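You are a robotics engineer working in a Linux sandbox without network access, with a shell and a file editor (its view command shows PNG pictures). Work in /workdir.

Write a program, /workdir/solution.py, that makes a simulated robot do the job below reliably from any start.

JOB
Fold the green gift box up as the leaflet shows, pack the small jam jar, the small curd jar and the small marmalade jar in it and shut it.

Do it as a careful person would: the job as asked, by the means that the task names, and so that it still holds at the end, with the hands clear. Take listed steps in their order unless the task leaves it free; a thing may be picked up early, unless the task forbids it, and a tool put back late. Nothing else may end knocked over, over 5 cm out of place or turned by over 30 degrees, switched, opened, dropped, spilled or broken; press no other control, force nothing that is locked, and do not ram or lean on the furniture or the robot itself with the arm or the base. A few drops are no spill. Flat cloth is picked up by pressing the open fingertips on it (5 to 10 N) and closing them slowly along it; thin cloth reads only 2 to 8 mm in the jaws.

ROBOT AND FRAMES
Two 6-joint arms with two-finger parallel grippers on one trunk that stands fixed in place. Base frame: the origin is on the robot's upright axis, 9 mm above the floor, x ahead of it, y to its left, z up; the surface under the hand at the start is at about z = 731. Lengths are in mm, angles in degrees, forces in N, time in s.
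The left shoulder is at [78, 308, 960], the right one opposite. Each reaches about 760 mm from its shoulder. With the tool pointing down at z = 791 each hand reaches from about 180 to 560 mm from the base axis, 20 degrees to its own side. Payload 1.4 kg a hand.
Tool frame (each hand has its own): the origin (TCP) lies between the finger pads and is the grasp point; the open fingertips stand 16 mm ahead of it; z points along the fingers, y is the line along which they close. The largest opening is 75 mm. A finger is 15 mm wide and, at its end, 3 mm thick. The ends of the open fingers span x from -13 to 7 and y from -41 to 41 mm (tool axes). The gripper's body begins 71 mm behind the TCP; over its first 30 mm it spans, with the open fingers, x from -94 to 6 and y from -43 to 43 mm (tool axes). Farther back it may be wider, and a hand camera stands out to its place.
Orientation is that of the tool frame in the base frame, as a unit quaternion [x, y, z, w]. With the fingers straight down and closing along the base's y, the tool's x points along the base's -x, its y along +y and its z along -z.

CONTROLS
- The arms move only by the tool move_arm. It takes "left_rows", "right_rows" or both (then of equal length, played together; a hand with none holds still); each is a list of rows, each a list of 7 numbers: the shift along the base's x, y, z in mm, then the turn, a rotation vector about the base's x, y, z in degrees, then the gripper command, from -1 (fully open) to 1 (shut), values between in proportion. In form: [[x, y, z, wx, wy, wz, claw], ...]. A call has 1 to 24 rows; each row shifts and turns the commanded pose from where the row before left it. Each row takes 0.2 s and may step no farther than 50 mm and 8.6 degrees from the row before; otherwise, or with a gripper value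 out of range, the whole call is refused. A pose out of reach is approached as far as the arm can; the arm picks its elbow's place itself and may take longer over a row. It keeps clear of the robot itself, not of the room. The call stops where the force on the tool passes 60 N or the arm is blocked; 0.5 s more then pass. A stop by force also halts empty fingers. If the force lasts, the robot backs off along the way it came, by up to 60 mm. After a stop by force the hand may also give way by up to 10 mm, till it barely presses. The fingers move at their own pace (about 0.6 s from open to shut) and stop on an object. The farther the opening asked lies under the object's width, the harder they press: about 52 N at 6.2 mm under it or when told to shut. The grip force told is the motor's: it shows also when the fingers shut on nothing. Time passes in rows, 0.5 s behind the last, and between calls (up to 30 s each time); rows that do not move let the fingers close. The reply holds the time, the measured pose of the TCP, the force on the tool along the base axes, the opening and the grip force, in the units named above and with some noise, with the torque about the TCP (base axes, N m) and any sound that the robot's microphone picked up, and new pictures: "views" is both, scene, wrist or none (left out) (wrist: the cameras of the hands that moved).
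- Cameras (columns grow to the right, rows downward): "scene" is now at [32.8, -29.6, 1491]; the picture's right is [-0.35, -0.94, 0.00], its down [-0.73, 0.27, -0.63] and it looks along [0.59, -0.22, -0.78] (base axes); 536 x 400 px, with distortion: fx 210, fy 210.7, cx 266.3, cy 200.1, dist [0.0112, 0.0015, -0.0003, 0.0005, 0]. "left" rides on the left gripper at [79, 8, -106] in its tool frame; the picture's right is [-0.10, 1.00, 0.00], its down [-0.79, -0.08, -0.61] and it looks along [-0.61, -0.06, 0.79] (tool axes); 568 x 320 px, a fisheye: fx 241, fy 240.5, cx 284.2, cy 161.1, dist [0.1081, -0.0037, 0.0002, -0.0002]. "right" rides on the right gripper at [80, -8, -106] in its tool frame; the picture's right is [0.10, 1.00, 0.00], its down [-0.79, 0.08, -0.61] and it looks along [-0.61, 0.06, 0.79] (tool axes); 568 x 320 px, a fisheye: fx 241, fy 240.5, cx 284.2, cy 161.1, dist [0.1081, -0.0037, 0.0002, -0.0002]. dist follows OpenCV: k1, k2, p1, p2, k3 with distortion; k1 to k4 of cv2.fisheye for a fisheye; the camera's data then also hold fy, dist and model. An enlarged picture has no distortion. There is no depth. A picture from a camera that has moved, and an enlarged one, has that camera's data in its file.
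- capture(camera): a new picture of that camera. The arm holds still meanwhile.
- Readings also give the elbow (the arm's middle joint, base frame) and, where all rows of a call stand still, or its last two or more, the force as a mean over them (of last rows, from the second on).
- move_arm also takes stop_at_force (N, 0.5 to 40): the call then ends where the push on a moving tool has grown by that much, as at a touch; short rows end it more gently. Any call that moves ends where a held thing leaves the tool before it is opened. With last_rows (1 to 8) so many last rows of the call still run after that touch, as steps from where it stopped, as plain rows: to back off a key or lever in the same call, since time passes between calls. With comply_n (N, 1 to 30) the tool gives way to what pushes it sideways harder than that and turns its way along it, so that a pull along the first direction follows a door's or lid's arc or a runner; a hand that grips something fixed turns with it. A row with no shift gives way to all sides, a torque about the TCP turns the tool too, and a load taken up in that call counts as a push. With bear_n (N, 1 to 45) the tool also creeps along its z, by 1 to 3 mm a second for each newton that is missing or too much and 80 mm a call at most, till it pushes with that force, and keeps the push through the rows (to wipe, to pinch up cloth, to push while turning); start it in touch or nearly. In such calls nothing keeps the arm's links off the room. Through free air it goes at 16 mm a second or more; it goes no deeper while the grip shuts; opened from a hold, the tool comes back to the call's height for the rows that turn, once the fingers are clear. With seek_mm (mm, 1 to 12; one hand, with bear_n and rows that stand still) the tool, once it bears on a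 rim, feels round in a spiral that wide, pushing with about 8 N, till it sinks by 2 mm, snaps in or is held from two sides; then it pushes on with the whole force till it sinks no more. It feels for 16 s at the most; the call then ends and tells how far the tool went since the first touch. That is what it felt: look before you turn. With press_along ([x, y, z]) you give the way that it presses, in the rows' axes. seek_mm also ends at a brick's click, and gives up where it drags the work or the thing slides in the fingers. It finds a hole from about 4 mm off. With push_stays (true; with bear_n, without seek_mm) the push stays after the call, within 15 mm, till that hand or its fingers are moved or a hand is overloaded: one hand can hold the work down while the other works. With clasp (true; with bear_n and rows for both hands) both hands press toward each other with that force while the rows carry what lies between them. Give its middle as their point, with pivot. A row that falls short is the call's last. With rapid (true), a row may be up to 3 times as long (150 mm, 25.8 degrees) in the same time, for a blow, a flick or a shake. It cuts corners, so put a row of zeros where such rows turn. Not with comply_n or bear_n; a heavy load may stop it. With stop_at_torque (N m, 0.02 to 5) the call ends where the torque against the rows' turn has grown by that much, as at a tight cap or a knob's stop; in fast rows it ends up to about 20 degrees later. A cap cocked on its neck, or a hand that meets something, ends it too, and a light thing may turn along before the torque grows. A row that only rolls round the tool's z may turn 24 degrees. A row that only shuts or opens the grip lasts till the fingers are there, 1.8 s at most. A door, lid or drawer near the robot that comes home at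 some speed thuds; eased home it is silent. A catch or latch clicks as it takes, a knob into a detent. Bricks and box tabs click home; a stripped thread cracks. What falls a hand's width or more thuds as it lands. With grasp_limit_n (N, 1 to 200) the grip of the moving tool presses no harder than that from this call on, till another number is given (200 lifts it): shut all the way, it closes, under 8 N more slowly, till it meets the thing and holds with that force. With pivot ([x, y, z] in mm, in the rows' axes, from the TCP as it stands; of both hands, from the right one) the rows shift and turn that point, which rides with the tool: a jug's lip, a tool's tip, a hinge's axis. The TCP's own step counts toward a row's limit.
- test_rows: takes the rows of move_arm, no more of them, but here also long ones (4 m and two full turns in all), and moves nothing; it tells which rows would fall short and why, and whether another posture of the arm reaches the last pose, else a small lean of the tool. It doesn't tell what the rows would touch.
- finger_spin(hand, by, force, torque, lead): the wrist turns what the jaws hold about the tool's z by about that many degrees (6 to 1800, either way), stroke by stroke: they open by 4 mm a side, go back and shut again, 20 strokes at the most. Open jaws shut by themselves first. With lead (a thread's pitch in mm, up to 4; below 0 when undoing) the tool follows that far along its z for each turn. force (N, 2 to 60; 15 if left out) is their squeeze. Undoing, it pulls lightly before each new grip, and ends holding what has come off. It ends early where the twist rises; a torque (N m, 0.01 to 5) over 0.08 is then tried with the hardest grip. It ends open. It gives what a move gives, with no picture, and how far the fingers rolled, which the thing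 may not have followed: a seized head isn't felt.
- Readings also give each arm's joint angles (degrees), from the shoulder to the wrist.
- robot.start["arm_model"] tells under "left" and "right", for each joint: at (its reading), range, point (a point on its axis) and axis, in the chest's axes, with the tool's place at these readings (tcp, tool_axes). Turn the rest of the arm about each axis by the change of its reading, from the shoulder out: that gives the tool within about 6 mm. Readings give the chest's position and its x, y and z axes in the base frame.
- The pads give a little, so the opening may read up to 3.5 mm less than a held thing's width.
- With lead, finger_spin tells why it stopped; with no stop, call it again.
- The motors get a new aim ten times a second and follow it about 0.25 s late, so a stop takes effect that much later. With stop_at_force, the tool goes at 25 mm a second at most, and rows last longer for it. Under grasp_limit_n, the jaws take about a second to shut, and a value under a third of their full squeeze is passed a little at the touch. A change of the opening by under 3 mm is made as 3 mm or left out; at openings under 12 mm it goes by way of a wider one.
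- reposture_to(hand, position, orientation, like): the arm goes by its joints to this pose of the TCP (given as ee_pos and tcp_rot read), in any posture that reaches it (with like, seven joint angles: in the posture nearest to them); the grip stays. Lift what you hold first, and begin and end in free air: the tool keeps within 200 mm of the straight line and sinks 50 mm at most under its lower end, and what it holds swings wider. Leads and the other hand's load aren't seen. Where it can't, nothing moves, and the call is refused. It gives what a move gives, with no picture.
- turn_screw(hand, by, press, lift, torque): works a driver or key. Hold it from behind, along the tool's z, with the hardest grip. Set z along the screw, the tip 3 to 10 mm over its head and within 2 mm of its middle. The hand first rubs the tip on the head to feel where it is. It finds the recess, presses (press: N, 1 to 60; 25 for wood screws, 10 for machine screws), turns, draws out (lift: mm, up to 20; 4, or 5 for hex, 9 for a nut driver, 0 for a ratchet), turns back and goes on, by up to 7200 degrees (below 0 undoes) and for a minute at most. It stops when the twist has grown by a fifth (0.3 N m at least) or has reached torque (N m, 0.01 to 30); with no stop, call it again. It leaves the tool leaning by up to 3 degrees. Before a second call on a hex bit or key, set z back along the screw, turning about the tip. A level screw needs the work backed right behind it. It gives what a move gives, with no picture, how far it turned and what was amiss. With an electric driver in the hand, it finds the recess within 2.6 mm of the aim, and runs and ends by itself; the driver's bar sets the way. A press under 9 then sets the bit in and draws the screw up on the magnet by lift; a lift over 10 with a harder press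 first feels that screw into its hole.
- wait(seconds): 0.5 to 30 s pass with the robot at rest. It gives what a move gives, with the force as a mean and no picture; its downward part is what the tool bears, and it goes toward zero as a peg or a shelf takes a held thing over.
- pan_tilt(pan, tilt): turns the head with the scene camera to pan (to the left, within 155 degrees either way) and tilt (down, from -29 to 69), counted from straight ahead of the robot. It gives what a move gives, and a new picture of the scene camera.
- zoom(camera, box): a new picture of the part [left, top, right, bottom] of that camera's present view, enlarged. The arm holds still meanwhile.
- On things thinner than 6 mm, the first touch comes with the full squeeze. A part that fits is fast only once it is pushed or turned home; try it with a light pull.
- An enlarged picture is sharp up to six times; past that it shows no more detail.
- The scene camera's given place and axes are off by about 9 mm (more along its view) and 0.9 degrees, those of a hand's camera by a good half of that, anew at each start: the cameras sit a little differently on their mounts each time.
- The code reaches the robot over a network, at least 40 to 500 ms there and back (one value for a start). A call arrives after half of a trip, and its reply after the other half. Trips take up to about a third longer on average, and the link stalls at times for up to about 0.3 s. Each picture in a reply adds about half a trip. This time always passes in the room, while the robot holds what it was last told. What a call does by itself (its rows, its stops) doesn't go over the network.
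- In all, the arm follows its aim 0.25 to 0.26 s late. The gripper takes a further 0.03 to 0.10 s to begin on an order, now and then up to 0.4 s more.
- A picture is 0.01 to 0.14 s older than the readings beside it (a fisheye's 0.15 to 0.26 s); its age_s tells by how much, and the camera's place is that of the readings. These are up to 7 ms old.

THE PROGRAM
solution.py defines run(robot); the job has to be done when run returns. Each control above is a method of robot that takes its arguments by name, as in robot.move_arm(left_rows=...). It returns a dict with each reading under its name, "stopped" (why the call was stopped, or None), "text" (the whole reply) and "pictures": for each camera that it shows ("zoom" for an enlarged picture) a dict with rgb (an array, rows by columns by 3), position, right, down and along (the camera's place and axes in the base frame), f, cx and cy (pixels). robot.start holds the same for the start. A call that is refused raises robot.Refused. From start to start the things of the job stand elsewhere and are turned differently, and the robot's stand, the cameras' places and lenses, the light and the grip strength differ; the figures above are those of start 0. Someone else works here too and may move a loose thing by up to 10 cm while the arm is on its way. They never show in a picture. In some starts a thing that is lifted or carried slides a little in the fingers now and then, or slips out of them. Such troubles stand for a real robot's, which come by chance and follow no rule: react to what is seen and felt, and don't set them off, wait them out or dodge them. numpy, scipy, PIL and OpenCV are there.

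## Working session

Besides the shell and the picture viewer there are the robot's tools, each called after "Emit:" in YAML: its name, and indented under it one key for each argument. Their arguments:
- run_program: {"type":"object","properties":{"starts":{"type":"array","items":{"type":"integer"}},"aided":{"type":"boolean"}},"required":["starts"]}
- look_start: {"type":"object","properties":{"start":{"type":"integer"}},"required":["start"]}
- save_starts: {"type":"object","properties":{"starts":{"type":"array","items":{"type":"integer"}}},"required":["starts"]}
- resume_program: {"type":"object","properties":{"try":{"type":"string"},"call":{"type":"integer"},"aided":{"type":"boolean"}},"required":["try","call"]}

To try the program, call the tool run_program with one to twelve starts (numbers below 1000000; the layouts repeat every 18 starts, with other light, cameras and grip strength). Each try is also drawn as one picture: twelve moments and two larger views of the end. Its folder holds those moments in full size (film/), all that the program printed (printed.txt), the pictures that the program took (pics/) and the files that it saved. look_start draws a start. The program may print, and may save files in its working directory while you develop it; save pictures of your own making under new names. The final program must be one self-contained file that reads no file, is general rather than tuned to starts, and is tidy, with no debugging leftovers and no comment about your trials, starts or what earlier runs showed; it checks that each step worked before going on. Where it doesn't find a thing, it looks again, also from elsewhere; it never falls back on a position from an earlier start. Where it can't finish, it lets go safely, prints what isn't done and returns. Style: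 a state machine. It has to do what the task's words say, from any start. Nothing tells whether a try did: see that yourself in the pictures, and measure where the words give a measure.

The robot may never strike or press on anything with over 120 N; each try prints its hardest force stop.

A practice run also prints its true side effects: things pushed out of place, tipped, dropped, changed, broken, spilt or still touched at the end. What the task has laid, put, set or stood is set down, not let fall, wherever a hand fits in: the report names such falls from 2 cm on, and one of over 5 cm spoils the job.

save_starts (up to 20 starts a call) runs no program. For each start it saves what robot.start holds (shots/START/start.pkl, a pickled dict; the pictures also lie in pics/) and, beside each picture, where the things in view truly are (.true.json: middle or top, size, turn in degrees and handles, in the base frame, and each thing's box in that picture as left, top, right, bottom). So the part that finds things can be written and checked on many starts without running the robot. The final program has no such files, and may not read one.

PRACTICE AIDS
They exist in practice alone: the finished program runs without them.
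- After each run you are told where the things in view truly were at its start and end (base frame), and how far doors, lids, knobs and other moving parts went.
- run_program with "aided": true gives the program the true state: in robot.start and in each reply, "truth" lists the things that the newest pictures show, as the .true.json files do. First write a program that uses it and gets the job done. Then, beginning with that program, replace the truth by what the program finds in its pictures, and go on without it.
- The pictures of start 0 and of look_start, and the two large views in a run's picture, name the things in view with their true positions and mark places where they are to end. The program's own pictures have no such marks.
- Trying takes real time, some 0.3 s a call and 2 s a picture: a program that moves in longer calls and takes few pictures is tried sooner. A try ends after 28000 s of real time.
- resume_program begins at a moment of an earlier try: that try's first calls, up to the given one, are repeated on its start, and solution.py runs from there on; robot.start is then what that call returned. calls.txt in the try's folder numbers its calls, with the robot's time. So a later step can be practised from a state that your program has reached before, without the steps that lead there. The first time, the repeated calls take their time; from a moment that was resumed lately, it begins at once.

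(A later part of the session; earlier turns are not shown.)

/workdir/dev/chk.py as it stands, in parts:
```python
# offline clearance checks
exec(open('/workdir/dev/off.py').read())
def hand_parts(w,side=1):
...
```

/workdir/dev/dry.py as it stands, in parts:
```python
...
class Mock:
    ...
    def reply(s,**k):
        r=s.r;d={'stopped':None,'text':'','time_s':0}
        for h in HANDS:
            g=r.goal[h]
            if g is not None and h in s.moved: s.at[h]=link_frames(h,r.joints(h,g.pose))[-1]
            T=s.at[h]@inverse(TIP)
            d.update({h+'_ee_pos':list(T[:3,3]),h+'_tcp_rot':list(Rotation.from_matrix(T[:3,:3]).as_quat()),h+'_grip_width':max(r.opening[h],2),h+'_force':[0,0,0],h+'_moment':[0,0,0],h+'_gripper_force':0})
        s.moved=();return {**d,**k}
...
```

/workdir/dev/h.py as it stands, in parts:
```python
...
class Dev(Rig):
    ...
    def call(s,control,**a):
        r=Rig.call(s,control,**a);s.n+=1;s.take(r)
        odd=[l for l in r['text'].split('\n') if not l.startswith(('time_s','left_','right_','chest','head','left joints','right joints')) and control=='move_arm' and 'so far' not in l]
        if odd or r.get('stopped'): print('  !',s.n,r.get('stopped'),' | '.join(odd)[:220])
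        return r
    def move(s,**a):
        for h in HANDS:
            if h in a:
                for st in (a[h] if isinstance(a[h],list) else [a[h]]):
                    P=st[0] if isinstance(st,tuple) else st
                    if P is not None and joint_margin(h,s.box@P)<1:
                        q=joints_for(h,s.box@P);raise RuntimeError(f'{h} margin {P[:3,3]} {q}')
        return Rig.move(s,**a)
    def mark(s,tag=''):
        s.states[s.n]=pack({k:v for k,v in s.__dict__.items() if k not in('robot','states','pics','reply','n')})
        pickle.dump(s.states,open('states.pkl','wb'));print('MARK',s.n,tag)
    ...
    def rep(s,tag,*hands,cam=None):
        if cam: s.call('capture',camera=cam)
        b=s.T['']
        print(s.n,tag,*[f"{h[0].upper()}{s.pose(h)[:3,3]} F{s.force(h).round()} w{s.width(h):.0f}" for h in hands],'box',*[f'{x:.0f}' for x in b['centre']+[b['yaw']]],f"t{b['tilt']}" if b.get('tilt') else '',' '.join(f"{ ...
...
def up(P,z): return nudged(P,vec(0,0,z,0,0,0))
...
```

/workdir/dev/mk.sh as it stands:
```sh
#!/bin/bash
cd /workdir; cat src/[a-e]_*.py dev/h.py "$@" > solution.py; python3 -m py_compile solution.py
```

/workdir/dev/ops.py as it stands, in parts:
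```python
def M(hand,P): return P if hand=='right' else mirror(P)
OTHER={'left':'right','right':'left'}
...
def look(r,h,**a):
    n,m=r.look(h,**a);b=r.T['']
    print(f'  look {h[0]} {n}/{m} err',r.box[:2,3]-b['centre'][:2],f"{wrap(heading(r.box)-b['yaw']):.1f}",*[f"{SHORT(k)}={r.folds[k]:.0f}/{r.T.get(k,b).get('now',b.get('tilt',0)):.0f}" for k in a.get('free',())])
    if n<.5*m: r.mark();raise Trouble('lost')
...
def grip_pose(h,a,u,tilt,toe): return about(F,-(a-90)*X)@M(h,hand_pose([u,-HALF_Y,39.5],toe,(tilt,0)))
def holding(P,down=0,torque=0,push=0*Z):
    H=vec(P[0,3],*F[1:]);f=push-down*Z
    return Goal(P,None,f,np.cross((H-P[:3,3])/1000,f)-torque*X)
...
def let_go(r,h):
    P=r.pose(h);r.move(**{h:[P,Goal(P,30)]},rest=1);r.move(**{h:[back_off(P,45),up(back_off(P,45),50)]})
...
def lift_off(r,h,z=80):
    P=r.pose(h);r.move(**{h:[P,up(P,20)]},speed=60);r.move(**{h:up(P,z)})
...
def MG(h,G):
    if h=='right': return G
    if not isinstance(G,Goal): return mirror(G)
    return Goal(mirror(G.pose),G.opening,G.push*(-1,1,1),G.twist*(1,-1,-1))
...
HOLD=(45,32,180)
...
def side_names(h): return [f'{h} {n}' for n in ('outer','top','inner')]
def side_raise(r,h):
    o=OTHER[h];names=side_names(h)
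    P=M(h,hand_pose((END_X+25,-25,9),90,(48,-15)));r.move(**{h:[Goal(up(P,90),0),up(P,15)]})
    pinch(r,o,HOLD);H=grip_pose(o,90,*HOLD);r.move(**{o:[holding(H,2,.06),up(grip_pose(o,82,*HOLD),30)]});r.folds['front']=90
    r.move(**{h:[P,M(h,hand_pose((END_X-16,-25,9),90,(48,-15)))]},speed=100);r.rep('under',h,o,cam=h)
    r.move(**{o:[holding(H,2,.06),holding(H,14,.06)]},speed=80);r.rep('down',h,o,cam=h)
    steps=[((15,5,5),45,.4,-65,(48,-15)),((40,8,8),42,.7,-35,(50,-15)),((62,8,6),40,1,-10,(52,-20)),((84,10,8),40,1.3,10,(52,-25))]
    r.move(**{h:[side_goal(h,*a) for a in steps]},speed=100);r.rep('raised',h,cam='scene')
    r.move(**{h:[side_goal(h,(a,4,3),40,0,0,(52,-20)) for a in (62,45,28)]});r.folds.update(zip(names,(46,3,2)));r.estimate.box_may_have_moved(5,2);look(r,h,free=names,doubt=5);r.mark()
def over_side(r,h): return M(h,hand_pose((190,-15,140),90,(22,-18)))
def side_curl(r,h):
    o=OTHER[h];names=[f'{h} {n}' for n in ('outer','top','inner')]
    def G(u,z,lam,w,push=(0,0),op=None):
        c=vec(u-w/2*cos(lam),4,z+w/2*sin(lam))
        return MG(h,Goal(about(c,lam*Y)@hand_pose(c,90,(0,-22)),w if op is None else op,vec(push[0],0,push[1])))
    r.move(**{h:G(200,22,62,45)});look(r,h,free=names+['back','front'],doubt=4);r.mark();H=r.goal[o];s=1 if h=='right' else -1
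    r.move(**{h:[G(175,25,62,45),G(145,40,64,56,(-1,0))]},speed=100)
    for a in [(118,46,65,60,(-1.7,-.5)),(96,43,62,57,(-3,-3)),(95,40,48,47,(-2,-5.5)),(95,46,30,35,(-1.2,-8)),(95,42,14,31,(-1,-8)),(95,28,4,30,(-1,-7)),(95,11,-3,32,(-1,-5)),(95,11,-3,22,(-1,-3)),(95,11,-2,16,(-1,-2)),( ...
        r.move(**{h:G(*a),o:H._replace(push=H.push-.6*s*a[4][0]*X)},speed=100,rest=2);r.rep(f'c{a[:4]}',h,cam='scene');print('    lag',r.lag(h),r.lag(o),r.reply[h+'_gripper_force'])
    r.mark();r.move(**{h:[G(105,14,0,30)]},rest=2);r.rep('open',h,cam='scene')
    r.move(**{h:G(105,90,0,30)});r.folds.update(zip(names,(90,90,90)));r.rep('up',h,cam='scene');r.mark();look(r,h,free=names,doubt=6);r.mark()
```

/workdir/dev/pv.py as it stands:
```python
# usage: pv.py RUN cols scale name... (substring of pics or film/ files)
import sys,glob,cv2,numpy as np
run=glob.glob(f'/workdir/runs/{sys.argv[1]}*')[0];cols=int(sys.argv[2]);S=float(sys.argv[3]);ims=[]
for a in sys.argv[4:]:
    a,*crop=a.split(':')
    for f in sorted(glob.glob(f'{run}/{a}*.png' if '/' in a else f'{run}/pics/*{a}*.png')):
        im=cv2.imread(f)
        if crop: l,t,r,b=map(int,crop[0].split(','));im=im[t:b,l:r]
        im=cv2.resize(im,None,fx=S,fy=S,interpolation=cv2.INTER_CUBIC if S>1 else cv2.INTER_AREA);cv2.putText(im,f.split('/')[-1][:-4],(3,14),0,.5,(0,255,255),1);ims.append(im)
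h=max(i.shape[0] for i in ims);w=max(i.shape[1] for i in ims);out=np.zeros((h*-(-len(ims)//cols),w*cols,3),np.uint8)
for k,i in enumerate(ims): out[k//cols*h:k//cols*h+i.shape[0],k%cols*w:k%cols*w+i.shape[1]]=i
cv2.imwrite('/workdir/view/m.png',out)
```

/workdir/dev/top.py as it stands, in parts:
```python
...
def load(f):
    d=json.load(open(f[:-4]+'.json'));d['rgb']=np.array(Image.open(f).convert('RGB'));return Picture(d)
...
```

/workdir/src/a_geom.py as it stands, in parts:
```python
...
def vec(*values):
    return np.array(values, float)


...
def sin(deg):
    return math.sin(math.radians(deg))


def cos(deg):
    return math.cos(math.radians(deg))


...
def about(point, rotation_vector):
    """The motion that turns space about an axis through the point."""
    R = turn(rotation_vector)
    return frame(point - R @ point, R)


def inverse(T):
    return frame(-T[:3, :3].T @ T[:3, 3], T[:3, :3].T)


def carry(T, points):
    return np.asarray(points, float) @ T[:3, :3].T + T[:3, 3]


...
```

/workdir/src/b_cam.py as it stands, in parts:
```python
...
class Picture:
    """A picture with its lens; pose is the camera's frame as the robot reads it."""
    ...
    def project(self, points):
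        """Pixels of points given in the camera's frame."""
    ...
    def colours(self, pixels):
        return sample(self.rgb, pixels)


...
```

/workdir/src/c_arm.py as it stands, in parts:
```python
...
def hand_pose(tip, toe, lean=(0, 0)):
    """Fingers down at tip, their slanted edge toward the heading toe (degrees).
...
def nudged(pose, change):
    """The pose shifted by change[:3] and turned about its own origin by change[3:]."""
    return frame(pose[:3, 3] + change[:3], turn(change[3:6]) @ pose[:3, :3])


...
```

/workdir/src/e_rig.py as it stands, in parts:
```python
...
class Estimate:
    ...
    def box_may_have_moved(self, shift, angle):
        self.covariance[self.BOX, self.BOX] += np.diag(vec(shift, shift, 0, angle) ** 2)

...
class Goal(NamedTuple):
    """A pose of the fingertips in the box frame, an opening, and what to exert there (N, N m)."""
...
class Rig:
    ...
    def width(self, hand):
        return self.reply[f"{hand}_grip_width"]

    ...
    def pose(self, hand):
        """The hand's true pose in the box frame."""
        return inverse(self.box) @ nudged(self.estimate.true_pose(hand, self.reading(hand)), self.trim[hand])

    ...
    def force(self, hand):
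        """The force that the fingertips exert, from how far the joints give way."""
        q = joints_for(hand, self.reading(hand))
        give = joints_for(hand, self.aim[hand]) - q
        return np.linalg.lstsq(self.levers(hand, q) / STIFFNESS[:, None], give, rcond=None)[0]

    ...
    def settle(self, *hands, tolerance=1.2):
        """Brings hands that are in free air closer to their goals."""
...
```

```bash
cd /workdir && cat >> dev/h.py <<'E'
def zoom_at(r,h,p,half=45):
    pic=Picture(r.call('capture',camera=h)['pictures'][h]);c=pic.project(carry(inverse(r.pose(h)@r.mount[h]),[p]))[0]
    c=np.clip(c,(half*1.5,half),(567-half*1.5,319-half));r.call('zoom',camera=h,box=[int(x) for x in (c[0]-half*1.5,c[1]-half,c[0]+half*1.5,c[1]+half)])
E
python3 - <<'E'
s=open('/workdir/dev/h.py').read()
s=s.replace("        if odd or r.get('stopped')","        odd+=[l for l in r['text'].split('\\n') if any(w in l for w in ('click','sound','heard','thud')) and l not in odd]\n        if odd or r.get('stopped')")
open('/workdir/dev/h.py','w').write(s)
E
cat > dev/e51.py <<'E'
def run(robot):
    r=Dev(robot,('077_start10',349));h='left';r.folds.update({'left top':70,'left inner':107})
    r.move(right=Goal(hand_pose((120,0,85),10,(5,-10)),75));look(r,'right');zoom_at(r,'right',(86,0,3),36);zoom_at(r,'right',(224,0,3),30)
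    r.move(right=hand_pose((190,0,120),10,(5,-10)))
    r.move(left=Goal(M(h,hand_pose((120,0,85),10,(5,-10))),75));look(r,'left');zoom_at(r,'left',(-86,0,3),36)
    P=M(h,hand_pose((82,0,68),15,(0,-10)))
    r.move(**{h:[Goal(up(P,35),0),up(P,8)]});look(r,h);r.settle(h)
    for f in (2,12,30):
        r.move(**{h:Goal(P,push=-f*Z)},speed=30,rest=1);r.rep(f'press {f}',h,cam=h)
    zoom_at(r,'left',(-86,0,66),40)
    lift_off(r,h,40);r.rep('off',h,cam=h);r.mark()
E
dev/mk.sh dev/ops.py dev/e51.py
```

```text
(no output)
```

Emit:
resume_program:
  try: "077_start10"
  call: 349
  aided: true

```text
start 10: the program ran to its end; ended at 581 s after 28 calls; force stops 0; side effects: none; picture: runs/078_start10/film.png
truly, at the start (base frame, mm): green gift box middle [378.0, 13.0, 750.0], turned -66.0 degrees; small jam jar middle [547.0, 221.0, 768.0], turned -179.0 degrees; green gift box inside top [381.0, 14.0, 751.0], turned -66.0 degrees; small curd jar middle [448.0, 307.0, 768.0], turned 30.0 degrees; small marmalade jar middle [609.0, -188.0, 768.0], turned 60.0 degrees; green gift box right front ear middle [350.0, -124.0, 750.0], turned to -0.0 degrees (shut 90.0, open 0.0); green gift box front wall middle [302.0, -22.0, 750.0], turned to 0.0 degrees (shut 90.0, open 0.0); green gift box right outer wall middle [429.0, -101.0, 750.0], turned to -0.0 degrees (shut 90.0, open 0.0); green gift box right wall top middle [444.0, -133.0, 750.0], turned to -0.0 degrees (shut 90.0, open 0.0); green gift box right inner wall middle [458.0, -164.0, 750.0], turned to -0.0 degrees (shut 90.0, open 0.0); green gift box right back ear middle [498.0, -56.0, 750.0], turned to 0.0 degrees (shut 90.0, open 0.0); green gift box left front ear middle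 [257.0, 81.0, 750.0], turned to -0.0 degrees (shut 90.0, open 0.0); green gift box back wall middle [454.0, 47.0, 750.0], turned to -0.0 degrees (shut 90.0, open 0.0); green gift box left outer wall middle [326.0, 126.0, 750.0], turned to -0.0 degrees (shut 90.0, open 0.0); green gift box left wall top middle [312.0, 158.0, 750.0], turned to -0.0 degrees (shut 90.0, open 0.0); green gift box left back ear middle [406.0, 149.0, 750.0], turned to 0.0 degrees (shut 90.0, open 0.0)
truly, at the end (base frame, mm): green gift box middle [409.0, 1.0, 750.0], turned -93.0 degrees; small jam jar middle [500.0, 449.0, 768.0], turned -150.0 degrees; green gift box inside top [413.0, 1.0, 751.0], turned -93.0 degrees; small curd jar middle [418.0, 444.0, 768.0], turned 31.0 degrees; small marmalade jar middle [460.0, -416.0, 768.0], turned -8.0 degrees; green gift box left wall top middle [413.0, 91.0, 814.0], turned to 70.3 degrees (shut 90.0, open 0.0); green gift box left inner wall middle [413.0, 86.0, 784.0], turned to 106.4 degrees (shut 90.0, open 0.0); green gift box left outer wall middle [413.0, 95.0, 781.0], turned to 89.7 degrees (shut 90.0, open 0.0); green gift box left front ear middle [382.0, 93.0, 781.0], turned to 89.4 degrees (shut 90.0, open 0.0); green gift box left back ear middle [444.0, 90.0, 781.0], turned to 89.4 degrees (shut 90.0, open 0.0); green gift box left lid wing middle [500.0, 102.0, 852.0], turned to 0.1 degrees (shut 90.0, open 0.0); green gift box front wall middle [355.0, 4.0, 781.0], turned to 86.5 degrees (shut 90.0, open 0.0); green gift box right inner wall middle [399.0, -192.0, 751.0], turned to -0.0 degrees (shut 90.0, open 0.0); green gift box lid middle [495.0, -3.0, 852.0], turned to -34.9 degrees (shut 90.0, open 0.0); green gift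 box right wall top middle [401.0, -159.0, 750.0], turned to 0.0 degrees (shut 90.0, open 0.0); green gift box back wall middle [462.0, -1.0, 781.0], turned to 86.6 degrees (shut 90.0, open 0.0)
truly, parts that move: green gift box right front ear turns from 90 (shut) to 0 (open) degrees: -0 at the start, -0 to 87.1 on the way, 87.1 at the end; green gift box front wall turns from 90 (shut) to 0 (open) degrees: 0 at the start, 0 to 86.5 on the way, 86.5 at the end; green gift box right outer wall turns from 90 (shut) to 0 (open) degrees: -0 at the start, -0 to 0.6 on the way, 0.6 at the end; green gift box right wall top turns from 90 (shut) to 0 (open) degrees: -0 at the start, -0 to -0 on the way, 0 at the end; green gift box right inner wall turns from 90 (shut) to 0 (open) degrees: -0 at the start, -0 to -0 on the way, -0 at the end; green gift box right back ear turns from 90 (shut) to 0 (open) degrees: 0 at the start, 0 to 90.4 on the way, 87.6 at the end; green gift box left front ear turns from 90 (shut) to 0 (open) degrees: -0 at the start, -0 to 89.5 on the way, 89.4 at the end; green gift box back wall turns from 90 (shut) to 0 (open) degrees: -0 at the start, -0 to 86.8 on the way, 86.6 at the end
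  look r 148/172 err [3.5 0.2] -0.0
  look l 86/97 err [3.4 0.3] -0.0
  look l 89/99 err [3.4 0.2] -0.0
368 press 2 L[-84.6  -2.6  66.5] F[ 1.  0. -3.] w0 box 409 1 750 -93  lt=70 li=107 lo=90 lfe=90 lbe=90 front=86 back=87 lid=-35
370 press 12 L[-87.1  -3.4  64.7] F[  1.   0. -12.] w0 box 409 1 750 -93  lt=71 li=106 lo=90 lfe=89 lbe=89 front=86 back=87 lid=-35
372 press 30 L[-90.4  -8.4  57.4] F[ -0.  -1. -28.] w0 box 409 1 750 -93  lt=71 li=106 lo=90 lfe=89 lbe=89 front=86 back=87 lid=-35
377 off L[-89.1  -9.5  97.1] F[-1. -0.  2.] w0 box 409 1 750 -93  lt=70 li=106 lo=90 lfe=89 lbe=89 front=86 lid=-35 back=87
MARK 377
```

```bash
cd /workdir && ls runs/078_start10/pics | grep zoom; python3 dev/pv.py 078 2 0.8 zoom
```

```text
415_zoom.json
415_zoom.png
417_zoom.json
417_zoom.png
422_zoom.json
422_zoom.png
436_zoom.json
436_zoom.png
```

View /workdir/view/m.png

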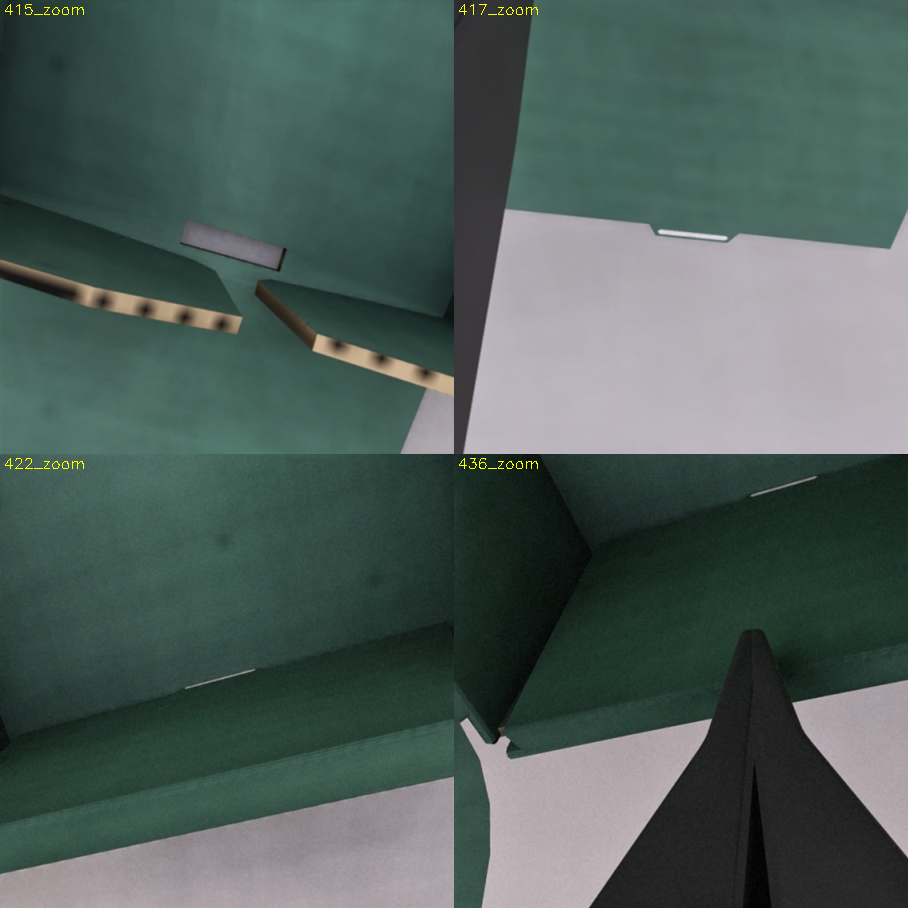

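```bash
cd /workdir && cat dev/off.py; cat > /tmp/m.py <<'E'
exec(open('/workdir/dev/off.py').read())
import json
L=pickle.load(open('runs/078_start10/looks.pkl','rb'))
def Z_(i,name):
    l=L[i];cam=nudged(l['camera'],l['out'][0]);d=json.load(open(f'runs/078_start10/pics/{name}_zoom.json'))
    d['rgb']=cv2.imread(f'runs/078_start10/pics/{name}_zoom.png')[...,::-1];p=Picture(d)
    return p,cam@inverse(l['pic']['pose'])@p.pose
ims=[]
for i,n,c,z in ((0,415,(86,0),3),(0,417,(224,0),3),(1,422,(-86,0),3),(2,436,(-86,0),3)):
    p,C=Z_(i,n);print(n,C[:3,3])
    g=np.mgrid[-16:16:1/14,-16:16:1/14];P=np.stack([c[0]+g[1],c[1]-g[0],0*g[0]+z],-1)
    px=p.project(carry(inverse(C),P.reshape(-1,3))).reshape(*P.shape[:2],2);im=np.ascontiguousarray(np.clip(p.colours(px)*1.3,0,255).astype(np.uint8)[...,::-1])
    for k in range(-14,15,2):
        x=int((k+16)*14);cv2.line(im,(x,0),(x,10),(0,255,255));cv2.line(im,(0,x),(10,x),(0,255,255))
        if k%4==0: cv2.putText(im,str(c[0]+k),(x-12,24),0,.4,(0,255,255))
    ims.append(im)
cv2.imwrite('view/m.png',np.vstack([np.hstack(ims[:2]),np.hstack(ims[2:])]))
E
python3 /tmp/m.py
```

```text
import pickle,json,glob,sys
for f in sorted(glob.glob('/workdir/src/[a-e]_*.py')): exec(open(f).read())
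np.set_printoptions(precision=1,suppress=True,linewidth=200)
def truth(s):
    th={}
    for c in ('left','right','scene'):
        for t in json.load(open(f'/workdir/shots/{s}/pics/000_{c}.true.json'))['things']: th[t['name']]=t
    return th
def boxof(s):
    b=truth(s)['green gift box'];return frame((*b['centre'][:2],b['foot_top_z'][0]),turn(b['yaw']*Z))
415 [ 60.7 -48.4 202. ]
417 [ 60.7 -48.4 202. ]
422 [-52.7 -43.9 208. ]
436 [-11.5 -52.  172.3]
```

View /workdir/view/m.png

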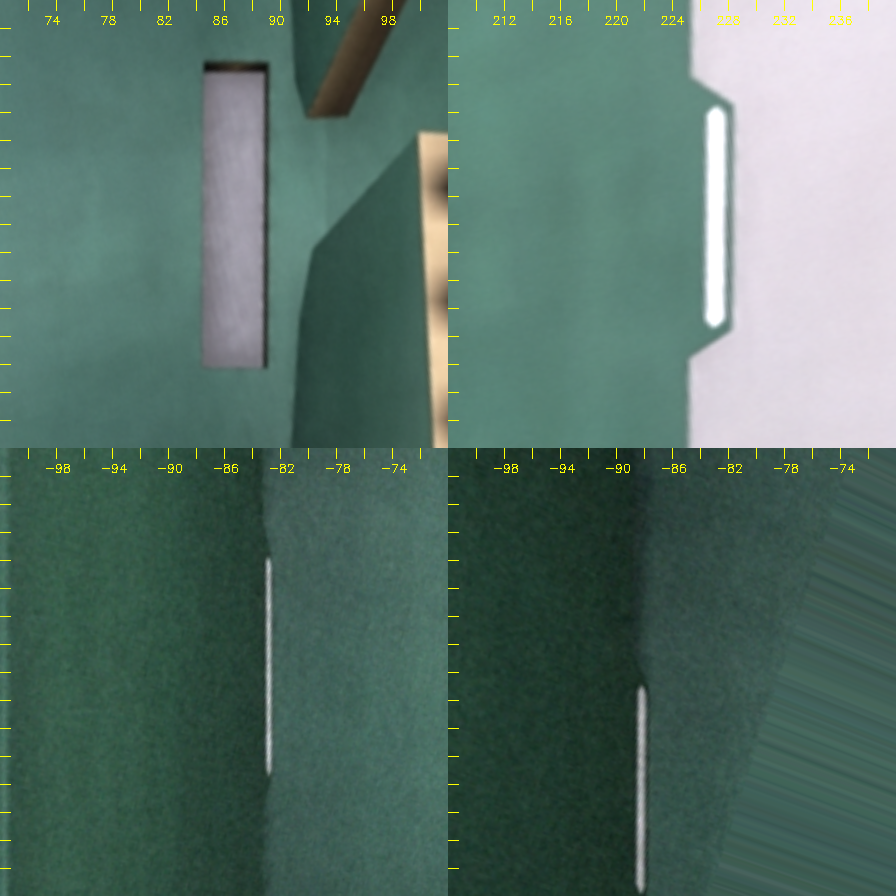

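```bash
cd /workdir && cat > dev/e52.py <<'E'
def run(robot):
    r=Dev(robot,('078_start10',377));h='left'
    def G(z,w,f=0): return MG(h,Goal(hand_pose((90,4,z),90,(0,-22)),w,-f*Z))
    def rep(t):
        r.call('capture',camera=h);print(t,[r.T[n]['now'] for n in side_names(h)],r.pose(h)[:3,3],r.force(h),r.width(h),r.reply[h+'_gripper_force'])
    r.move(left=G(85,30));look(r,h);r.move(left=G(25,30),speed=80)
    r.move(left=G(25,0),grasp_limit_n=5,rest=4);rep('5N')
    r.move(left=G(15,0,6),speed=30,rest=2);rep('slid')
    r.move(left=G(15,0,6),grasp_limit_n=10,rest=2);rep('10N')
    r.move(left=G(8,0,14),speed=30,rest=2);rep('slid')
    r.move(left=G(10,30),grasp_limit_n=200,rest=2);rep('open')
    r.move(left=G(90,30));rep('up');r.mark()
E
dev/mk.sh dev/ops.py dev/e52.py
```

```text
(no output)
```

Emit:
resume_program:
  try: "078_start10"
  call: 377
  aided: true

```text
start 10: the program ran to its end; ended at 601 s after 15 calls; force stops 0; side effects: none; picture: runs/079_start10/film.png
truly, at the start (base frame, mm): green gift box middle [378.0, 13.0, 750.0], turned -66.0 degrees; small jam jar middle [547.0, 221.0, 768.0], turned -179.0 degrees; green gift box inside top [381.0, 14.0, 751.0], turned -66.0 degrees; small curd jar middle [448.0, 307.0, 768.0], turned 30.0 degrees; small marmalade jar middle [609.0, -188.0, 768.0], turned 60.0 degrees; green gift box right front ear middle [350.0, -124.0, 750.0], turned to -0.0 degrees (shut 90.0, open 0.0); green gift box front wall middle [302.0, -22.0, 750.0], turned to 0.0 degrees (shut 90.0, open 0.0); green gift box right outer wall middle [429.0, -101.0, 750.0], turned to -0.0 degrees (shut 90.0, open 0.0); green gift box right wall top middle [444.0, -133.0, 750.0], turned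 to -0.0 degrees (shut 90.0, open 0.0); green gift box right inner wall middle [458.0, -164.0, 750.0], turned to -0.0 degrees (shut 90.0, open 0.0); green gift box right back ear middle [498.0, -56.0, 750.0], turned to 0.0 degrees (shut 90.0, open 0.0); green gift box left front ear middle [257.0, 81.0, 750.0], turned to -0.0 degrees (shut 90.0, open 0.0); green gift box back wall middle [454.0, 47.0, 750.0], turned to -0.0 degrees (shut 90.0, open 0.0); green gift box left outer wall middle [326.0, 126.0, 750.0], turned to -0.0 degrees (shut 90.0, open 0.0); green gift box left wall top middle [312.0, 158.0, 750.0], turned to -0.0 degrees (shut 90.0, open 0.0); green gift box left back ear middle [406.0, 149.0, 750.0], turned to 0.0 degrees (shut 90.0, open 0.0)
truly, at the end (base frame, mm): green gift box middle [409.0, -1.0, 750.0], turned -93.0 degrees; small jam jar middle [500.0, 449.0, 768.0], turned -150.0 degrees; green gift box inside top [413.0, -1.0, 751.0], turned -93.0 degrees; small curd jar middle [418.0, 444.0, 768.0], turned 31.0 degrees; small marmalade jar middle [460.0, -416.0, 768.0], turned -8.0 degrees; green gift box left wall top middle [413.0, 90.0, 813.0], turned to 77.4 degrees (shut 90.0, open 0.0); green gift box left inner wall middle [413.0, 86.0, 783.0], turned to 101.8 degrees (shut 90.0, open 0.0); green gift box left outer wall middle [414.0, 93.0, 781.0], turned to 89.7 degrees (shut 90.0, open 0.0); green gift box left front ear middle [383.0, 91.0, 781.0], turned to 89.4 degrees (shut 90.0, open 0.0); green gift box left lid wing middle [501.0, 100.0, 851.0], turned to 0.1 degrees (shut 90.0, open 0.0); green gift box front wall middle [355.0, 2.0, 781.0], turned to 86.5 degrees (shut 90.0, open 0.0); green gift box lid middle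 [496.0, -5.0, 851.0], turned to -34.9 degrees (shut 90.0, open 0.0); green gift box right inner wall middle [399.0, -194.0, 750.0], turned to -0.0 degrees (shut 90.0, open 0.0); green gift box back wall middle [462.0, -3.0, 781.0], turned to 86.2 degrees (shut 90.0, open 0.0); green gift box right wall top middle [401.0, -160.0, 750.0], turned to -0.0 degrees (shut 90.0, open 0.0); green gift box right lid wing middle [490.0, -110.0, 851.0], turned to 0.1 degrees (shut 90.0, open 0.0)
truly, parts that move: green gift box right front ear turns from 90 (shut) to 0 (open) degrees: -0 at the start, -0 to 87.1 on the way, 87.1 at the end; green gift box front wall turns from 90 (shut) to 0 (open) degrees: 0 at the start, 0 to 86.5 on the way, 86.5 at the end; green gift box right outer wall turns from 90 (shut) to 0 (open) degrees: -0 at the start, -0 to 0.6 on the way, 0.6 at the end; green gift box right wall top turns from 90 (shut) to 0 (open) degrees: -0 at the start, -0 to -0 on the way, -0 at the end; green gift box right inner wall turns from 90 (shut) to 0 (open) degrees: -0 at the start, -0 to -0 on the way, -0 at the end; green gift box right back ear turns from 90 (shut) to 0 (open) degrees: 0 at the start, 0 to 87.6 on the way, 87.6 at the end; green gift box left front ear turns from 90 (shut) to 0 (open) degrees: -0 at the start, -0 to 89.7 on the way, 89.4 at the end; green gift box back wall turns from 90 (shut) to 0 (open) degrees: -0 at the start, -0 to 86.8 on the way, 86.2 at the end
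  look l 323/359 err [3.3 0.1] -0.0
5N [90.0, 69.7, 110.3] [-90.3   1.6  22.4] [-0.2 -0.2 -0.1] 9.1 9.0
slid [90.0, 73.9, 106.3] [-91.    1.7  21.1] [  0.6   1.6 -11.5] 8.7 35.8
10N [90.0, 73.9, 106.3] [-91.    1.7  21.1] [  0.6   1.6 -11.5] 8.7 35.6
slid [90.2, 74.1, 106.1] [-91.6   1.   20.2] [  1.3   2.9 -23.4] 8.7 35.9
open [89.7, 77.4, 101.8] [-93.1  -0.5   6.5] [0.3 0.  0.3] 30.4 0.0
up [89.7, 77.4, 101.8] [-90.8   2.4  89.1] [-0.4 -0.6  2. ] 30.4 0.0
MARK 392
```

```bash
cd /workdir && cat > dev/e53.py <<'E'
def run(robot):
    r=Dev(robot,('079_start10',392));h='left'
    def rep(t):
        r.call('capture',camera=h);print(t,[r.T[n]['now'] for n in side_names(h)],r.pose(h)[:3,3],r.force(h),r.width(h),r.reply[h+'_gripper_force'])
    P=M(h,hand_pose((85,0,66),15,(0,-10)))
    r.move(**{h:[Goal(up(P,25),0),up(P,8)]});look(r,h);r.settle(h)
    for f in (2,6,12,22):
        r.move(**{h:Goal(P,push=-f*Z)},speed=30,rest=1);rep(f'press {f}')
    lift_off(r,h,40);rep('off');r.call('wait',seconds=20);rep('later');r.mark()
E
dev/mk.sh dev/ops.py dev/e53.py
```

```text
(no output)
```

Emit:
resume_program:
  try: "079_start10"
  call: 392
  aided: true

```text
start 10: the program ran to its end; ended at 644 s after 19 calls; force stops 0; side effects: none; picture: runs/080_start10/film.png
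truly, at the start (base frame, mm): green gift box middle [378.0, 13.0, 750.0], turned -66.0 degrees; small jam jar middle [547.0, 221.0, 768.0], turned -179.0 degrees; green gift box inside top [381.0, 14.0, 751.0], turned -66.0 degrees; small curd jar middle [448.0, 307.0, 768.0], turned 30.0 degrees; small marmalade jar middle [609.0, -188.0, 768.0], turned 60.0 degrees; green gift box right front ear middle [350.0, -124.0, 750.0], turned to -0.0 degrees (shut 90.0, open 0.0); green gift box front wall middle [302.0, -22.0, 750.0], turned to 0.0 degrees (shut 90.0, open 0.0); green gift box right outer wall middle [429.0, -101.0, 750.0], turned to -0.0 degrees (shut 90.0, open 0.0); green gift box right wall top middle [444.0, -133.0, 750.0], turned to -0.0 degrees (shut 90.0, open 0.0); green gift box right inner wall middle [458.0, -164.0, 750.0], turned to -0.0 degrees (shut 90.0, open 0.0); green gift box right back ear middle [498.0, -56.0, 750.0], turned to 0.0 degrees (shut 90.0, open 0.0); green gift box left front ear middle [257.0, 81.0, 750.0], turned to -0.0 degrees (shut 90.0, open 0.0); green gift box back wall middle [454.0, 47.0, 750.0], turned to -0.0 degrees (shut 90.0, open 0.0); green gift box left outer wall middle [326.0, 126.0, 750.0], turned to -0.0 degrees (shut 90.0, open 0.0); green gift box left wall top middle [312.0, 158.0, 750.0], turned to -0.0 degrees (shut 90.0, open 0.0); green gift box left back ear middle [406.0, 149.0, 750.0], turned to 0.0 degrees (shut 90.0, open 0.0)
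truly, at the end (base frame, mm): green gift box middle [409.0, -1.0, 750.0], turned -93.0 degrees; small jam jar middle [500.0, 449.0, 768.0], turned -150.0 degrees; green gift box inside top [413.0, -1.0, 751.0], turned -93.0 degrees; small curd jar middle [418.0, 444.0, 768.0], turned 31.0 degrees; small marmalade jar middle [460.0, -416.0, 768.0], turned -8.0 degrees; green gift box left wall top middle [413.0, 90.0, 812.0], turned to 94.1 degrees (shut 90.0, open 0.0); green gift box left inner wall middle [413.0, 86.0, 781.0], turned to 85.2 degrees (shut 90.0, open 0.0); green gift box left outer wall middle [413.0, 93.0, 781.0], turned to 89.6 degrees (shut 90.0, open 0.0); green gift box left front ear middle [384.0, 91.0, 780.0], turned to 89.4 degrees (shut 90.0, open 0.0); green gift box left lid wing middle [497.0, 100.0, 853.0], turned to 0.1 degrees (shut 90.0, open 0.0); green gift box lid middle [492.0, -5.0, 853.0], turned to -34.9 degrees (shut 90.0, open 0.0); green gift box right inner wall middle [399.0, -194.0, 750.0], turned to -0.0 degrees (shut 90.0, open 0.0); green gift box front wall middle [356.0, 2.0, 781.0], turned to 88.5 degrees (shut 90.0, open 0.0); green gift box right lid wing middle [486.0, -110.0, 853.0], turned to 0.1 degrees (shut 90.0, open 0.0); green gift box right wall top middle [401.0, -160.0, 750.0], turned to -0.0 degrees (shut 90.0, open 0.0); green gift box back wall middle [461.0, -3.0, 781.0], turned to 88.3 degrees (shut 90.0, open 0.0)
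truly, parts that move: green gift box right front ear turns from 90 (shut) to 0 (open) degrees: -0 at the start, -0 to 87.1 on the way, 87.1 at the end; green gift box front wall turns from 90 (shut) to 0 (open) degrees: 0 at the start, 0 to 88.5 on the way, 88.5 at the end; green gift box right outer wall turns from 90 (shut) to 0 (open) degrees: -0 at the start, -0 to -0 on the way, -0 at the end; green gift box right wall top turns from 90 (shut) to 0 (open) degrees: -0 at the start, -0 to -0 on the way, -0 at the end; green gift box right inner wall turns from 90 (shut) to 0 (open) degrees: -0 at the start, -0 to -0 on the way, -0 at the end; green gift box right back ear turns from 90 (shut) to 0 (open) degrees: 0 at the start, 0 to 0 on the way, 0 at the end; green gift box left front ear turns from 90 (shut) to 0 (open) degrees: -0 at the start, -0 to 90 on the way, 89.4 at the end; green gift box back wall turns from 90 (shut) to 0 (open) degrees: -0 at the start, -0 to 88.3 on the way, 88.3 at the end
  look l 91/99 err [3.3 2.1] -0.0
  ! 399 None heard: click
press 2 [90.3, 80.9, 98.3] [-85.8  -2.5  65.4] [ 0.4  0.4 -3.2] 0.0 42.4
press 6 [90.3, 84.0, 95.3] [-86.7  -2.4  64.5] [ 0.3  0.3 -6.9] 0.0 42.3
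press 12 [90.4, 93.1, 86.2] [-87.6  -3.3  62.6] [  0.2   0.1 -12.2] 0.0 42.7
press 22 [90.4, 94.1, 85.2] [-90.1  -5.7  60.5] [  0.2  -0.2 -21.7] 0.0 43.0
off [89.6, 94.1, 85.2] [-89.6  -6.2 102.1] [-0.6  0.1  0.7] 0.0 42.2
later [89.6, 94.1, 85.2] [-88.9  -6.9 101.7] [-0.7  0.2  0.8] 0.0 41.7
MARK 411
```

```bash
cd /workdir && python3 - <<'E'
s=open('dev/ops.py').read()
s=s[:s.index("def side_curl")]
s+='''def curl_goal(h,u,z,lam,w,push=(0,0),op=None):
    c=vec(u-w/2*cos(lam),4,z+w/2*sin(lam))
    return MG(h,Goal(about(c,lam*Y)@hand_pose(c,90,(0,-22)),w if op is None else op,vec(push[0],0,push[1])))
def against(r,h,goals,**a):
    o=OTHER[h];H=r.goal[o];r.move(**{h:goals,o:[H._replace(push=H.push-.6*g.push[0]*X) for g in goals]},**a);r.goal[o]=H
def side_curl(r,h):
    o=OTHER[h];names=side_names(h)
    r.move(**{h:curl_goal(h,200,22,62,45)});look(r,h,free=names+['back','front'],doubt=4);r.mark()
    against(r,h,[curl_goal(h,*a) for a in [(175,25,62,45),(145,40,64,56,(-1,0)),(118,46,65,60,(-1.7,-.5)),(96,43,62,57,(-3,-3)),(95,40,48,47,(-2,-5.5)),(95,46,30,35,(-1.2,-8)),(95,42,14,31,(-1,-8)),(95,28,4,30,(-1,-7)),(95,12,-3,32,(-1,-5))]],speed=60,rest=2);r.rep('curled',h,cam='scene');r.mark()
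    side_seat(r,h)
def side_seat(r,h):
    o=OTHER[h];names=side_names(h)
    def rep(t):
        r.call('capture',camera=h);print(r.n,t,[r.T[n]['now'] for n in side_names(h)],r.pose(h)[:3,3],r.force(h),r.width(h),r.reply[h+'_gripper_force'])
    against(r,h,[curl_goal(h,95,13,-3,22,(-1,-1)),curl_goal(h,95,14,-2,10,(0,0),8)],rest=2);rep('squeezed')
    against(r,h,[curl_goal(h,95,12,-3,10,(6,-10),8)],speed=60,rest=2);rep('pushed')
    against(r,h,[curl_goal(h,103,6,-5,18,(6,-7))],speed=20,rest=2);rep('slid')
    against(r,h,[curl_goal(h,103,8,-2,20),curl_goal(h,105,10,0,30),curl_goal(h,105,90,0,30)],speed=100);rep('up')
    r.folds.update(zip(names,(90,80,100)));r.estimate.box_may_have_moved(5,2);look(r,h,free=names,doubt=6);r.mark()
    P=M(h,hand_pose((85,0,66),15,(0,-10)))
    r.move(**{h:[Goal(up(P,25),0),up(P,8)]});look(r,h);r.settle(h)
    r.move(**{h:[Goal(P,push=-2*Z),Goal(P,push=-15*Z)]},speed=30,rest=1);rep('pressed')
    lift_off(r,h,60);r.folds.update(zip(names,(90,92,88)));rep('off');r.mark()
'''
s=s.replace("def side_raise(r,h):","def side_raise(r,h,a=90,t=.06):").replace("H=grip_pose(o,90,*HOLD);r.move(**{o:[holding(H,2,.06),","H=grip_pose(o,a,*HOLD);r.move(**{o:[holding(H,2,t),").replace("[holding(H,2,.06),holding(H,14,.06)]","[holding(H,2,t),holding(H,14,t)]")
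open('dev/ops.py','w').write(s)
E
cat > dev/e54.py <<'E'
def run(robot):
    r=Dev(robot,('075_start10',295));side_curl(r,'left');let_go(r,'right');r.folds.update(front=88,back=88);r.mark()
    r.move(right=over_side(r,'right'));side_raise(r,'right',88,.02);side_curl(r,'right');let_go(r,'left');r.rep('done',cam='scene');r.mark()
E
dev/mk.sh dev/ops.py dev/e54.py && python3 dev/dry.py | grep -E "jm|gap|aims|hands|MARK|Err|cam|wrist"
```

```text
MARK 297 
  ~~ against 297 [-79.   4.  11.] [90. 25. 32.] l.f+:lfe 2, l.f+:lbe 0, l.f+:lo 0, l.f+:lt 0, l.f+:li 0, l.f-:li 0, l.body:li 0, l.wrist:li 5, r.f+:rbe 3, r.f-:rbe 3
MARK 300 
MARK 309 
  ~~ side_seat 309 [-85.   0.  74.] .hands 41
  ~~ side_seat 311 [-85.   0.  66.] .hands 41
  ~~ lift_off 313 [-85.   0.  86.] .hands 41
  ~~ lift_off 314 [-85.   0. 126.] .hands 41
MARK 316 
  ~~ let_go 316 [90. 25. 32.] r.f+:rbe 3, r.f-:rbe 3, .hands 41
  ~~ let_go 317 [ 90.   6. 123.] .hands 28
  ~~ aims 318 36 [-88.7   0.7 129.4] [ 93.7   3.6 122.4]
MARK 318 
MARK 335 
MARK 337 
  ~~ against 337 [-45. -53.  39.] [79.  4. 11.] l.f+:front 0, l.f-:front 0, r.f+:ri 0, r.f-:rfe 2, r.f-:rbe 0, r.f-:ro 0, r.f-:rt 0, r.f-:ri 0, r.body:ri 0, r.wrist:ri 4, .hands 35
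MARK 340 
  ~~ against 340 [-45. -53.  39.] [90.  4. 14.] l.f+:front 0, l.f-:front 0, r.f+:rfe 2, r.f+:rbe 5, r.f-:rfe 2, r.f-:rbe 0, .hands 36
  ~~ against 344 [-45. -53.  39.] [94.  4.  5.] l.f+:front 0, l.f-:front 0, r.f+:rfe 3, r.f-:rfe 3, r.f-:rbe 0, .hands 42
  ~~ against 346 [-45. -53.  39.] [90.  4. 90.] l.f+:front 0, l.f-:front 0, r.f+:rfe 5, .hands 44
MARK 349 
  ~~ side_seat 349 [85.  0. 74.] r.jm 12, .hands 1
  ~~ aims 350 4 [-85.5 -94.1   2.2] [88.3 -5.5 68.4]
  ~~ side_seat 351 [85.  0. 66.] r.jm 12, .hands 1
  ~~ aims 352 3 [-85.4 -93.9   2.2] [119.9 -41.9  21.7]
  ~~ lift_off 353 [85.  0. 86.] r.jm 12, .hands 1
  ~~ aims 354 0 [-85.4 -93.9   2.2] [86.7 -2.9 87.5]
  ~~ lift_off 354 [ 85.   0. 126.] r.jm 12, .hands 1
  ~~ aims 355 19 [-85.4 -93.9   2.2] [ 86.9  -3.  127.8]
MARK 356 
  ~~ let_go 356 [-45. -53.  39.] l.f+:front 0, l.f-:front 1, .hands 2
  ~~ aims 357 3 [-52.5 -59.4  36.7] [ 86.9  -3.  127.8]
  ~~ let_go 357 [-69. -54. 128.] .hands 1
  ~~ aims 358 4 [-75.9 -60.3 129.6] [ 86.9  -3.  127.8]
MARK 359 
```

```bash
cd /workdir && python3 - <<'E'
s=open('dev/ops.py').read()
s=s.replace("""look(r,h,free=names,doubt=6);r.mark()
    P=M(h,hand_pose((85,0,66)""","""look(r,h,free=names,doubt=6);r.mark()
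    let_go(r,o);r.move(**{o:over_side(r,o)})
    P=M(h,hand_pose((85,0,66)""")
open('dev/ops.py','w').write(s)
E
cat > dev/e54.py <<'E'
def run(robot):
    r=Dev(robot,('075_start10',295));side_curl(r,'left');r.folds.update(front=88,back=88);r.mark()
    side_raise(r,'right',88,.02);side_curl(r,'right');r.rep('done',cam='scene');r.mark()
E
dev/mk.sh dev/ops.py dev/e54.py && python3 dev/dry.py | grep -E "jm|gap|aims|hands|Err" | cut -c1-60,150-
```

```text
  ~~ against 337 [-45. -53.  39.] [79.  4. 11.] l.f+:front 0y:ri 0, r.wrist:ri 4, .hands 35
  ~~ against 340 [-45. -53.  39.] [90.  4. 14.] l.f+:front 0
  ~~ against 344 [-45. -53.  39.] [94.  4.  5.] l.f+:front 0
  ~~ against 346 [-45. -53.  39.] [90.  4. 90.] l.f+:front 0
  ~~ side_seat 352 [85.  0. 74.] r.jm 12
  ~~ side_seat 354 [85.  0. 66.] r.jm 12
  ~~ lift_off 356 [85.  0. 86.] r.jm 12
  ~~ lift_off 357 [ 85.   0. 126.] r.jm 12
```

Emit:
resume_program:
  try: "075_start10"
  call: 295
  aided: true

```text
start 10: the program ran to its end; ended at 611 s after 73 calls; force stops 0; side effects: none; picture: runs/081_start10/film.png
truly, at the start (base frame, mm): green gift box middle [378.0, 13.0, 750.0], turned -66.0 degrees; small jam jar middle [547.0, 221.0, 768.0], turned -179.0 degrees; green gift box inside top [381.0, 14.0, 751.0], turned -66.0 degrees; small curd jar middle [448.0, 307.0, 768.0], turned 30.0 degrees; small marmalade jar middle [609.0, -188.0, 768.0], turned 60.0 degrees; green gift box right front ear middle [350.0, -124.0, 750.0], turned to -0.0 degrees (shut 90.0, open 0.0); green gift box front wall middle [302.0, -22.0, 750.0], turned to 0.0 degrees (shut 90.0, open 0.0); green gift box right outer wall middle [429.0, -101.0, 750.0], turned to -0.0 degrees (shut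 90.0, open 0.0); green gift box right wall top middle [444.0, -133.0, 750.0], turned to -0.0 degrees (shut 90.0, open 0.0); green gift box right inner wall middle [458.0, -164.0, 750.0], turned to -0.0 degrees (shut 90.0, open 0.0); green gift box right back ear middle [498.0, -56.0, 750.0], turned to 0.0 degrees (shut 90.0, open 0.0); green gift box left front ear middle [257.0, 81.0, 750.0], turned to -0.0 degrees (shut 90.0, open 0.0); green gift box back wall middle [454.0, 47.0, 750.0], turned to -0.0 degrees (shut 90.0, open 0.0); green gift box left outer wall middle [326.0, 126.0, 750.0], turned to -0.0 degrees (shut 90.0, open 0.0); green gift box left wall top middle [312.0, 158.0, 750.0], turned to -0.0 degrees (shut 90.0, open 0.0); green gift box left back ear middle [406.0, 149.0, 750.0], turned to 0.0 degrees (shut 90.0, open 0.0)
truly, at the end (base frame, mm): green gift box middle [404.0, 9.0, 750.0], turned -90.0 degrees; small jam jar middle [500.0, 449.0, 768.0], turned -150.0 degrees; green gift box inside top [408.0, 9.0, 751.0], turned -90.0 degrees; small curd jar middle [418.0, 444.0, 768.0], turned 31.0 degrees; small marmalade jar middle [460.0, -416.0, 768.0], turned -8.0 degrees; green gift box right wall top middle [404.0, -81.0, 812.0], turned to 94.0 degrees (shut 90.0, open 0.0); green gift box right lid wing middle [485.0, -96.0, 853.0], turned to 0.1 degrees (shut 90.0, open 0.0); green gift box right inner wall middle [404.0, -77.0, 781.0], turned to 85.3 degrees (shut 90.0, open 0.0); green gift box right outer wall middle [404.0, -84.0, 781.0], turned to 89.6 degrees (shut 90.0, open 0.0); green gift box right front ear middle [375.0, -81.0, 780.0], turned to 89.4 degrees (shut 90.0, open 0.0); green gift box right back ear middle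 [433.0, -81.0, 780.0], turned to 89.4 degrees (shut 90.0, open 0.0); green gift box lid middle [486.0, 9.0, 853.0], turned to -34.7 degrees (shut 90.0, open 0.0); green gift box left wall top middle [405.0, 99.0, 812.0], turned to 93.4 degrees (shut 90.0, open 0.0); green gift box left lid wing middle [486.0, 114.0, 853.0], turned to 0.1 degrees (shut 90.0, open 0.0); green gift box front wall middle [353.0, 9.0, 781.0], turned to 89.4 degrees (shut 90.0, open 0.0); green gift box back wall middle [456.0, 9.0, 781.0], turned to 89.3 degrees (shut 90.0, open 0.0)
truly, parts that move: green gift box right front ear turns from 90 (shut) to 0 (open) degrees: -0 at the start, -0 to 90.4 on the way, 89.4 at the end; green gift box front wall turns from 90 (shut) to 0 (open) degrees: 0 at the start, 0 to 90.8 on the way, 89.4 at the end; green gift box right outer wall turns from 90 (shut) to 0 (open) degrees: -0 at the start, -0 to 90.1 on the way, 89.6 at the end; green gift box right wall top turns from 90 (shut) to 0 (open) degrees: -0 at the start, -0 to 99 on the way, 94 at the end; green gift box right inner wall turns from 90 (shut) to 0 (open) degrees: -0 at the start, -0 to 112 on the way, 85.3 at the end; green gift box right back ear turns from 90 (shut) to 0 (open) degrees: 0 at the start, 0 to 95.1 on the way, 89.4 at the end; green gift box left front ear turns from 90 (shut) to 0 (open) degrees: -0 at the start, -0 to 92.9 on the way, 89.5 at the end; green gift box back wall turns from 90 (shut) to 0 (open) degrees: -0 at the start, -0 to 89.3 on the way, 89.3 at the end
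rr [2.6 0.1] -0.1 lo=49/48 lt=1/2 li=1/1 back=87/86 front=86/87
MARK 297 
300 curled L[-75.6  -0.9  10.5] F[-0.  0. -5.] w32 box 400 -1 750 -88  li=65 lo=90 rbe=95 lbe=90 lt=96 lfe=90 rfe=87 back=87 front=87
MARK 300 
302 squeezed [90.0, 69.8, 110.3] [-87.1   6.2  14.6] [-1.  -0.7  1.3] 9.0 27.0
304 pushed [90.2, 71.3, 108.8] [-92.2   5.4  10.2] [-6.8 -0.7 -8.6] 9.0 26.4
  ! 305 None heard: click
306 slid [89.7, 81.8, 98.6] [-96.3   5.3   5.9] [-6.1  0.1 -7.9] 18.8 2.4
308 up [89.6, 81.6, 97.6] [-91.3   6.1  94.9] [ 0.1 -0.2 -0.4] 30.5 0.0
  look l 241/276 err [5.  0.9] -0.3 lo=90/90 lt=80/82 li=100/98
MARK 309 
  look l 90/118 err [ 1.7 -1.6] 1.4
320 pressed [89.6, 93.4, 86.0] [-90.4  -6.5  61.6] [  1.8   0.3 -16.3] 0.0 44.5
323 off [89.6, 93.4, 85.9] [-90.   -3.  127.3] [ 1.1  0.6 -1.3] 0.0 43.8
MARK 323 
MARK 323 
  look l 187/226 err [ 1.6 -0.4] -0.5 front=89/88
330 pinched L[-47.1 -52.8  43. ] F[ 1.  0. -4.] w3 box 402 3 750 -92  lfe=90 lt=93 front=91 li=86 lo=90 lbe=89 back=88 rfe=87 lid=-35
333 under R[207.6 -29.1  11.7] F[-0.  0. -1.] w0 L[-48.2 -56.2  71.9] F[ 1.  1. -3.] w3 box 405 6 786 -91 t8 lt=93 front=90 li=86 lo=90 back=88 rfe=87 lid=-35 rbe=87
335 down R[208.  -28.8  11.3] F[-1.  0. -1.] w0 L[-52.1 -54.8  41. ] F[  2.   0. -17.] w3 box 403 7 751 -91 t2 ri=4 lt=93 front=90 li=86 lo=90 rt=4 ro=7 back=88 rfe=87 rbe=87 lid=-35
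337 raised R[ 93.7  -9.2 114. ] F[-1.  0. -1.] w0 box 404 8 750 -91  ri=6 rt=7 front=89 lt=93 li=86 lo=90 ro=83 rfe=89 rbe=89 back=88
  look r 228/258 err [ 3.2 -1. ] -0.1 ro=39/39 rt=1/1 ri=1/1
MARK 339 
  look r 199/240 err [ 3.1 -0.8] -0.1 ro=40/39 rt=0/1 ri=1/1 back=88/88 front=89/89
MARK 341 
344 curled R[75.5 -4.   8.2] F[ 0.  0. -4.] w32 box 405 9 750 -90  ri=60 rfe=90 ro=90 rt=98 rbe=89 front=88 lt=93 li=86 lo=90 back=88 lid=-35
MARK 344 
346 squeezed [90.1, 67.9, 112.0] [87.5 -2.6  9.6] [ 0.9 -0.2  2.6] 9.0 12.1
348 pushed [90.0, 68.8, 111.3] [92.  -5.   7.6] [ 7.1  0.3 -8.8] 9.1 12.4
  ! 349 None heard: click
350 slid [89.7, 80.6, 99.8] [96.8 -5.7  5.2] [ 6.7  1.3 -8.9] 18.5 1.9
352 up [89.6, 80.3, 98.9] [88.1  1.5 93. ] [ 0.5 -0.   0.2] 30.2 0.1
  look r 235/266 err [ 4.7 -0.2] -0.9 ro=90/90 rt=80/80 ri=100/99
MARK 353 
  look r 76/91 err [3.9 0.1] -0.8
364 pressed [89.6, 94.0, 85.3] [90.1 -6.1 63. ] [ -0.5  -0.2 -15.6] 0.0 44.2
367 off [89.6, 94.0, 85.3] [ 91.   -8.2 124.9] [ 0.3 -0.6  1. ] 0.0 44.4
MARK 367 
368 done box 404 9 750 -90  rt=94 ri=85 ro=90 rfe=89 rbe=89 lid=-35 lt=93 front=89 back=89
MARK 368
```

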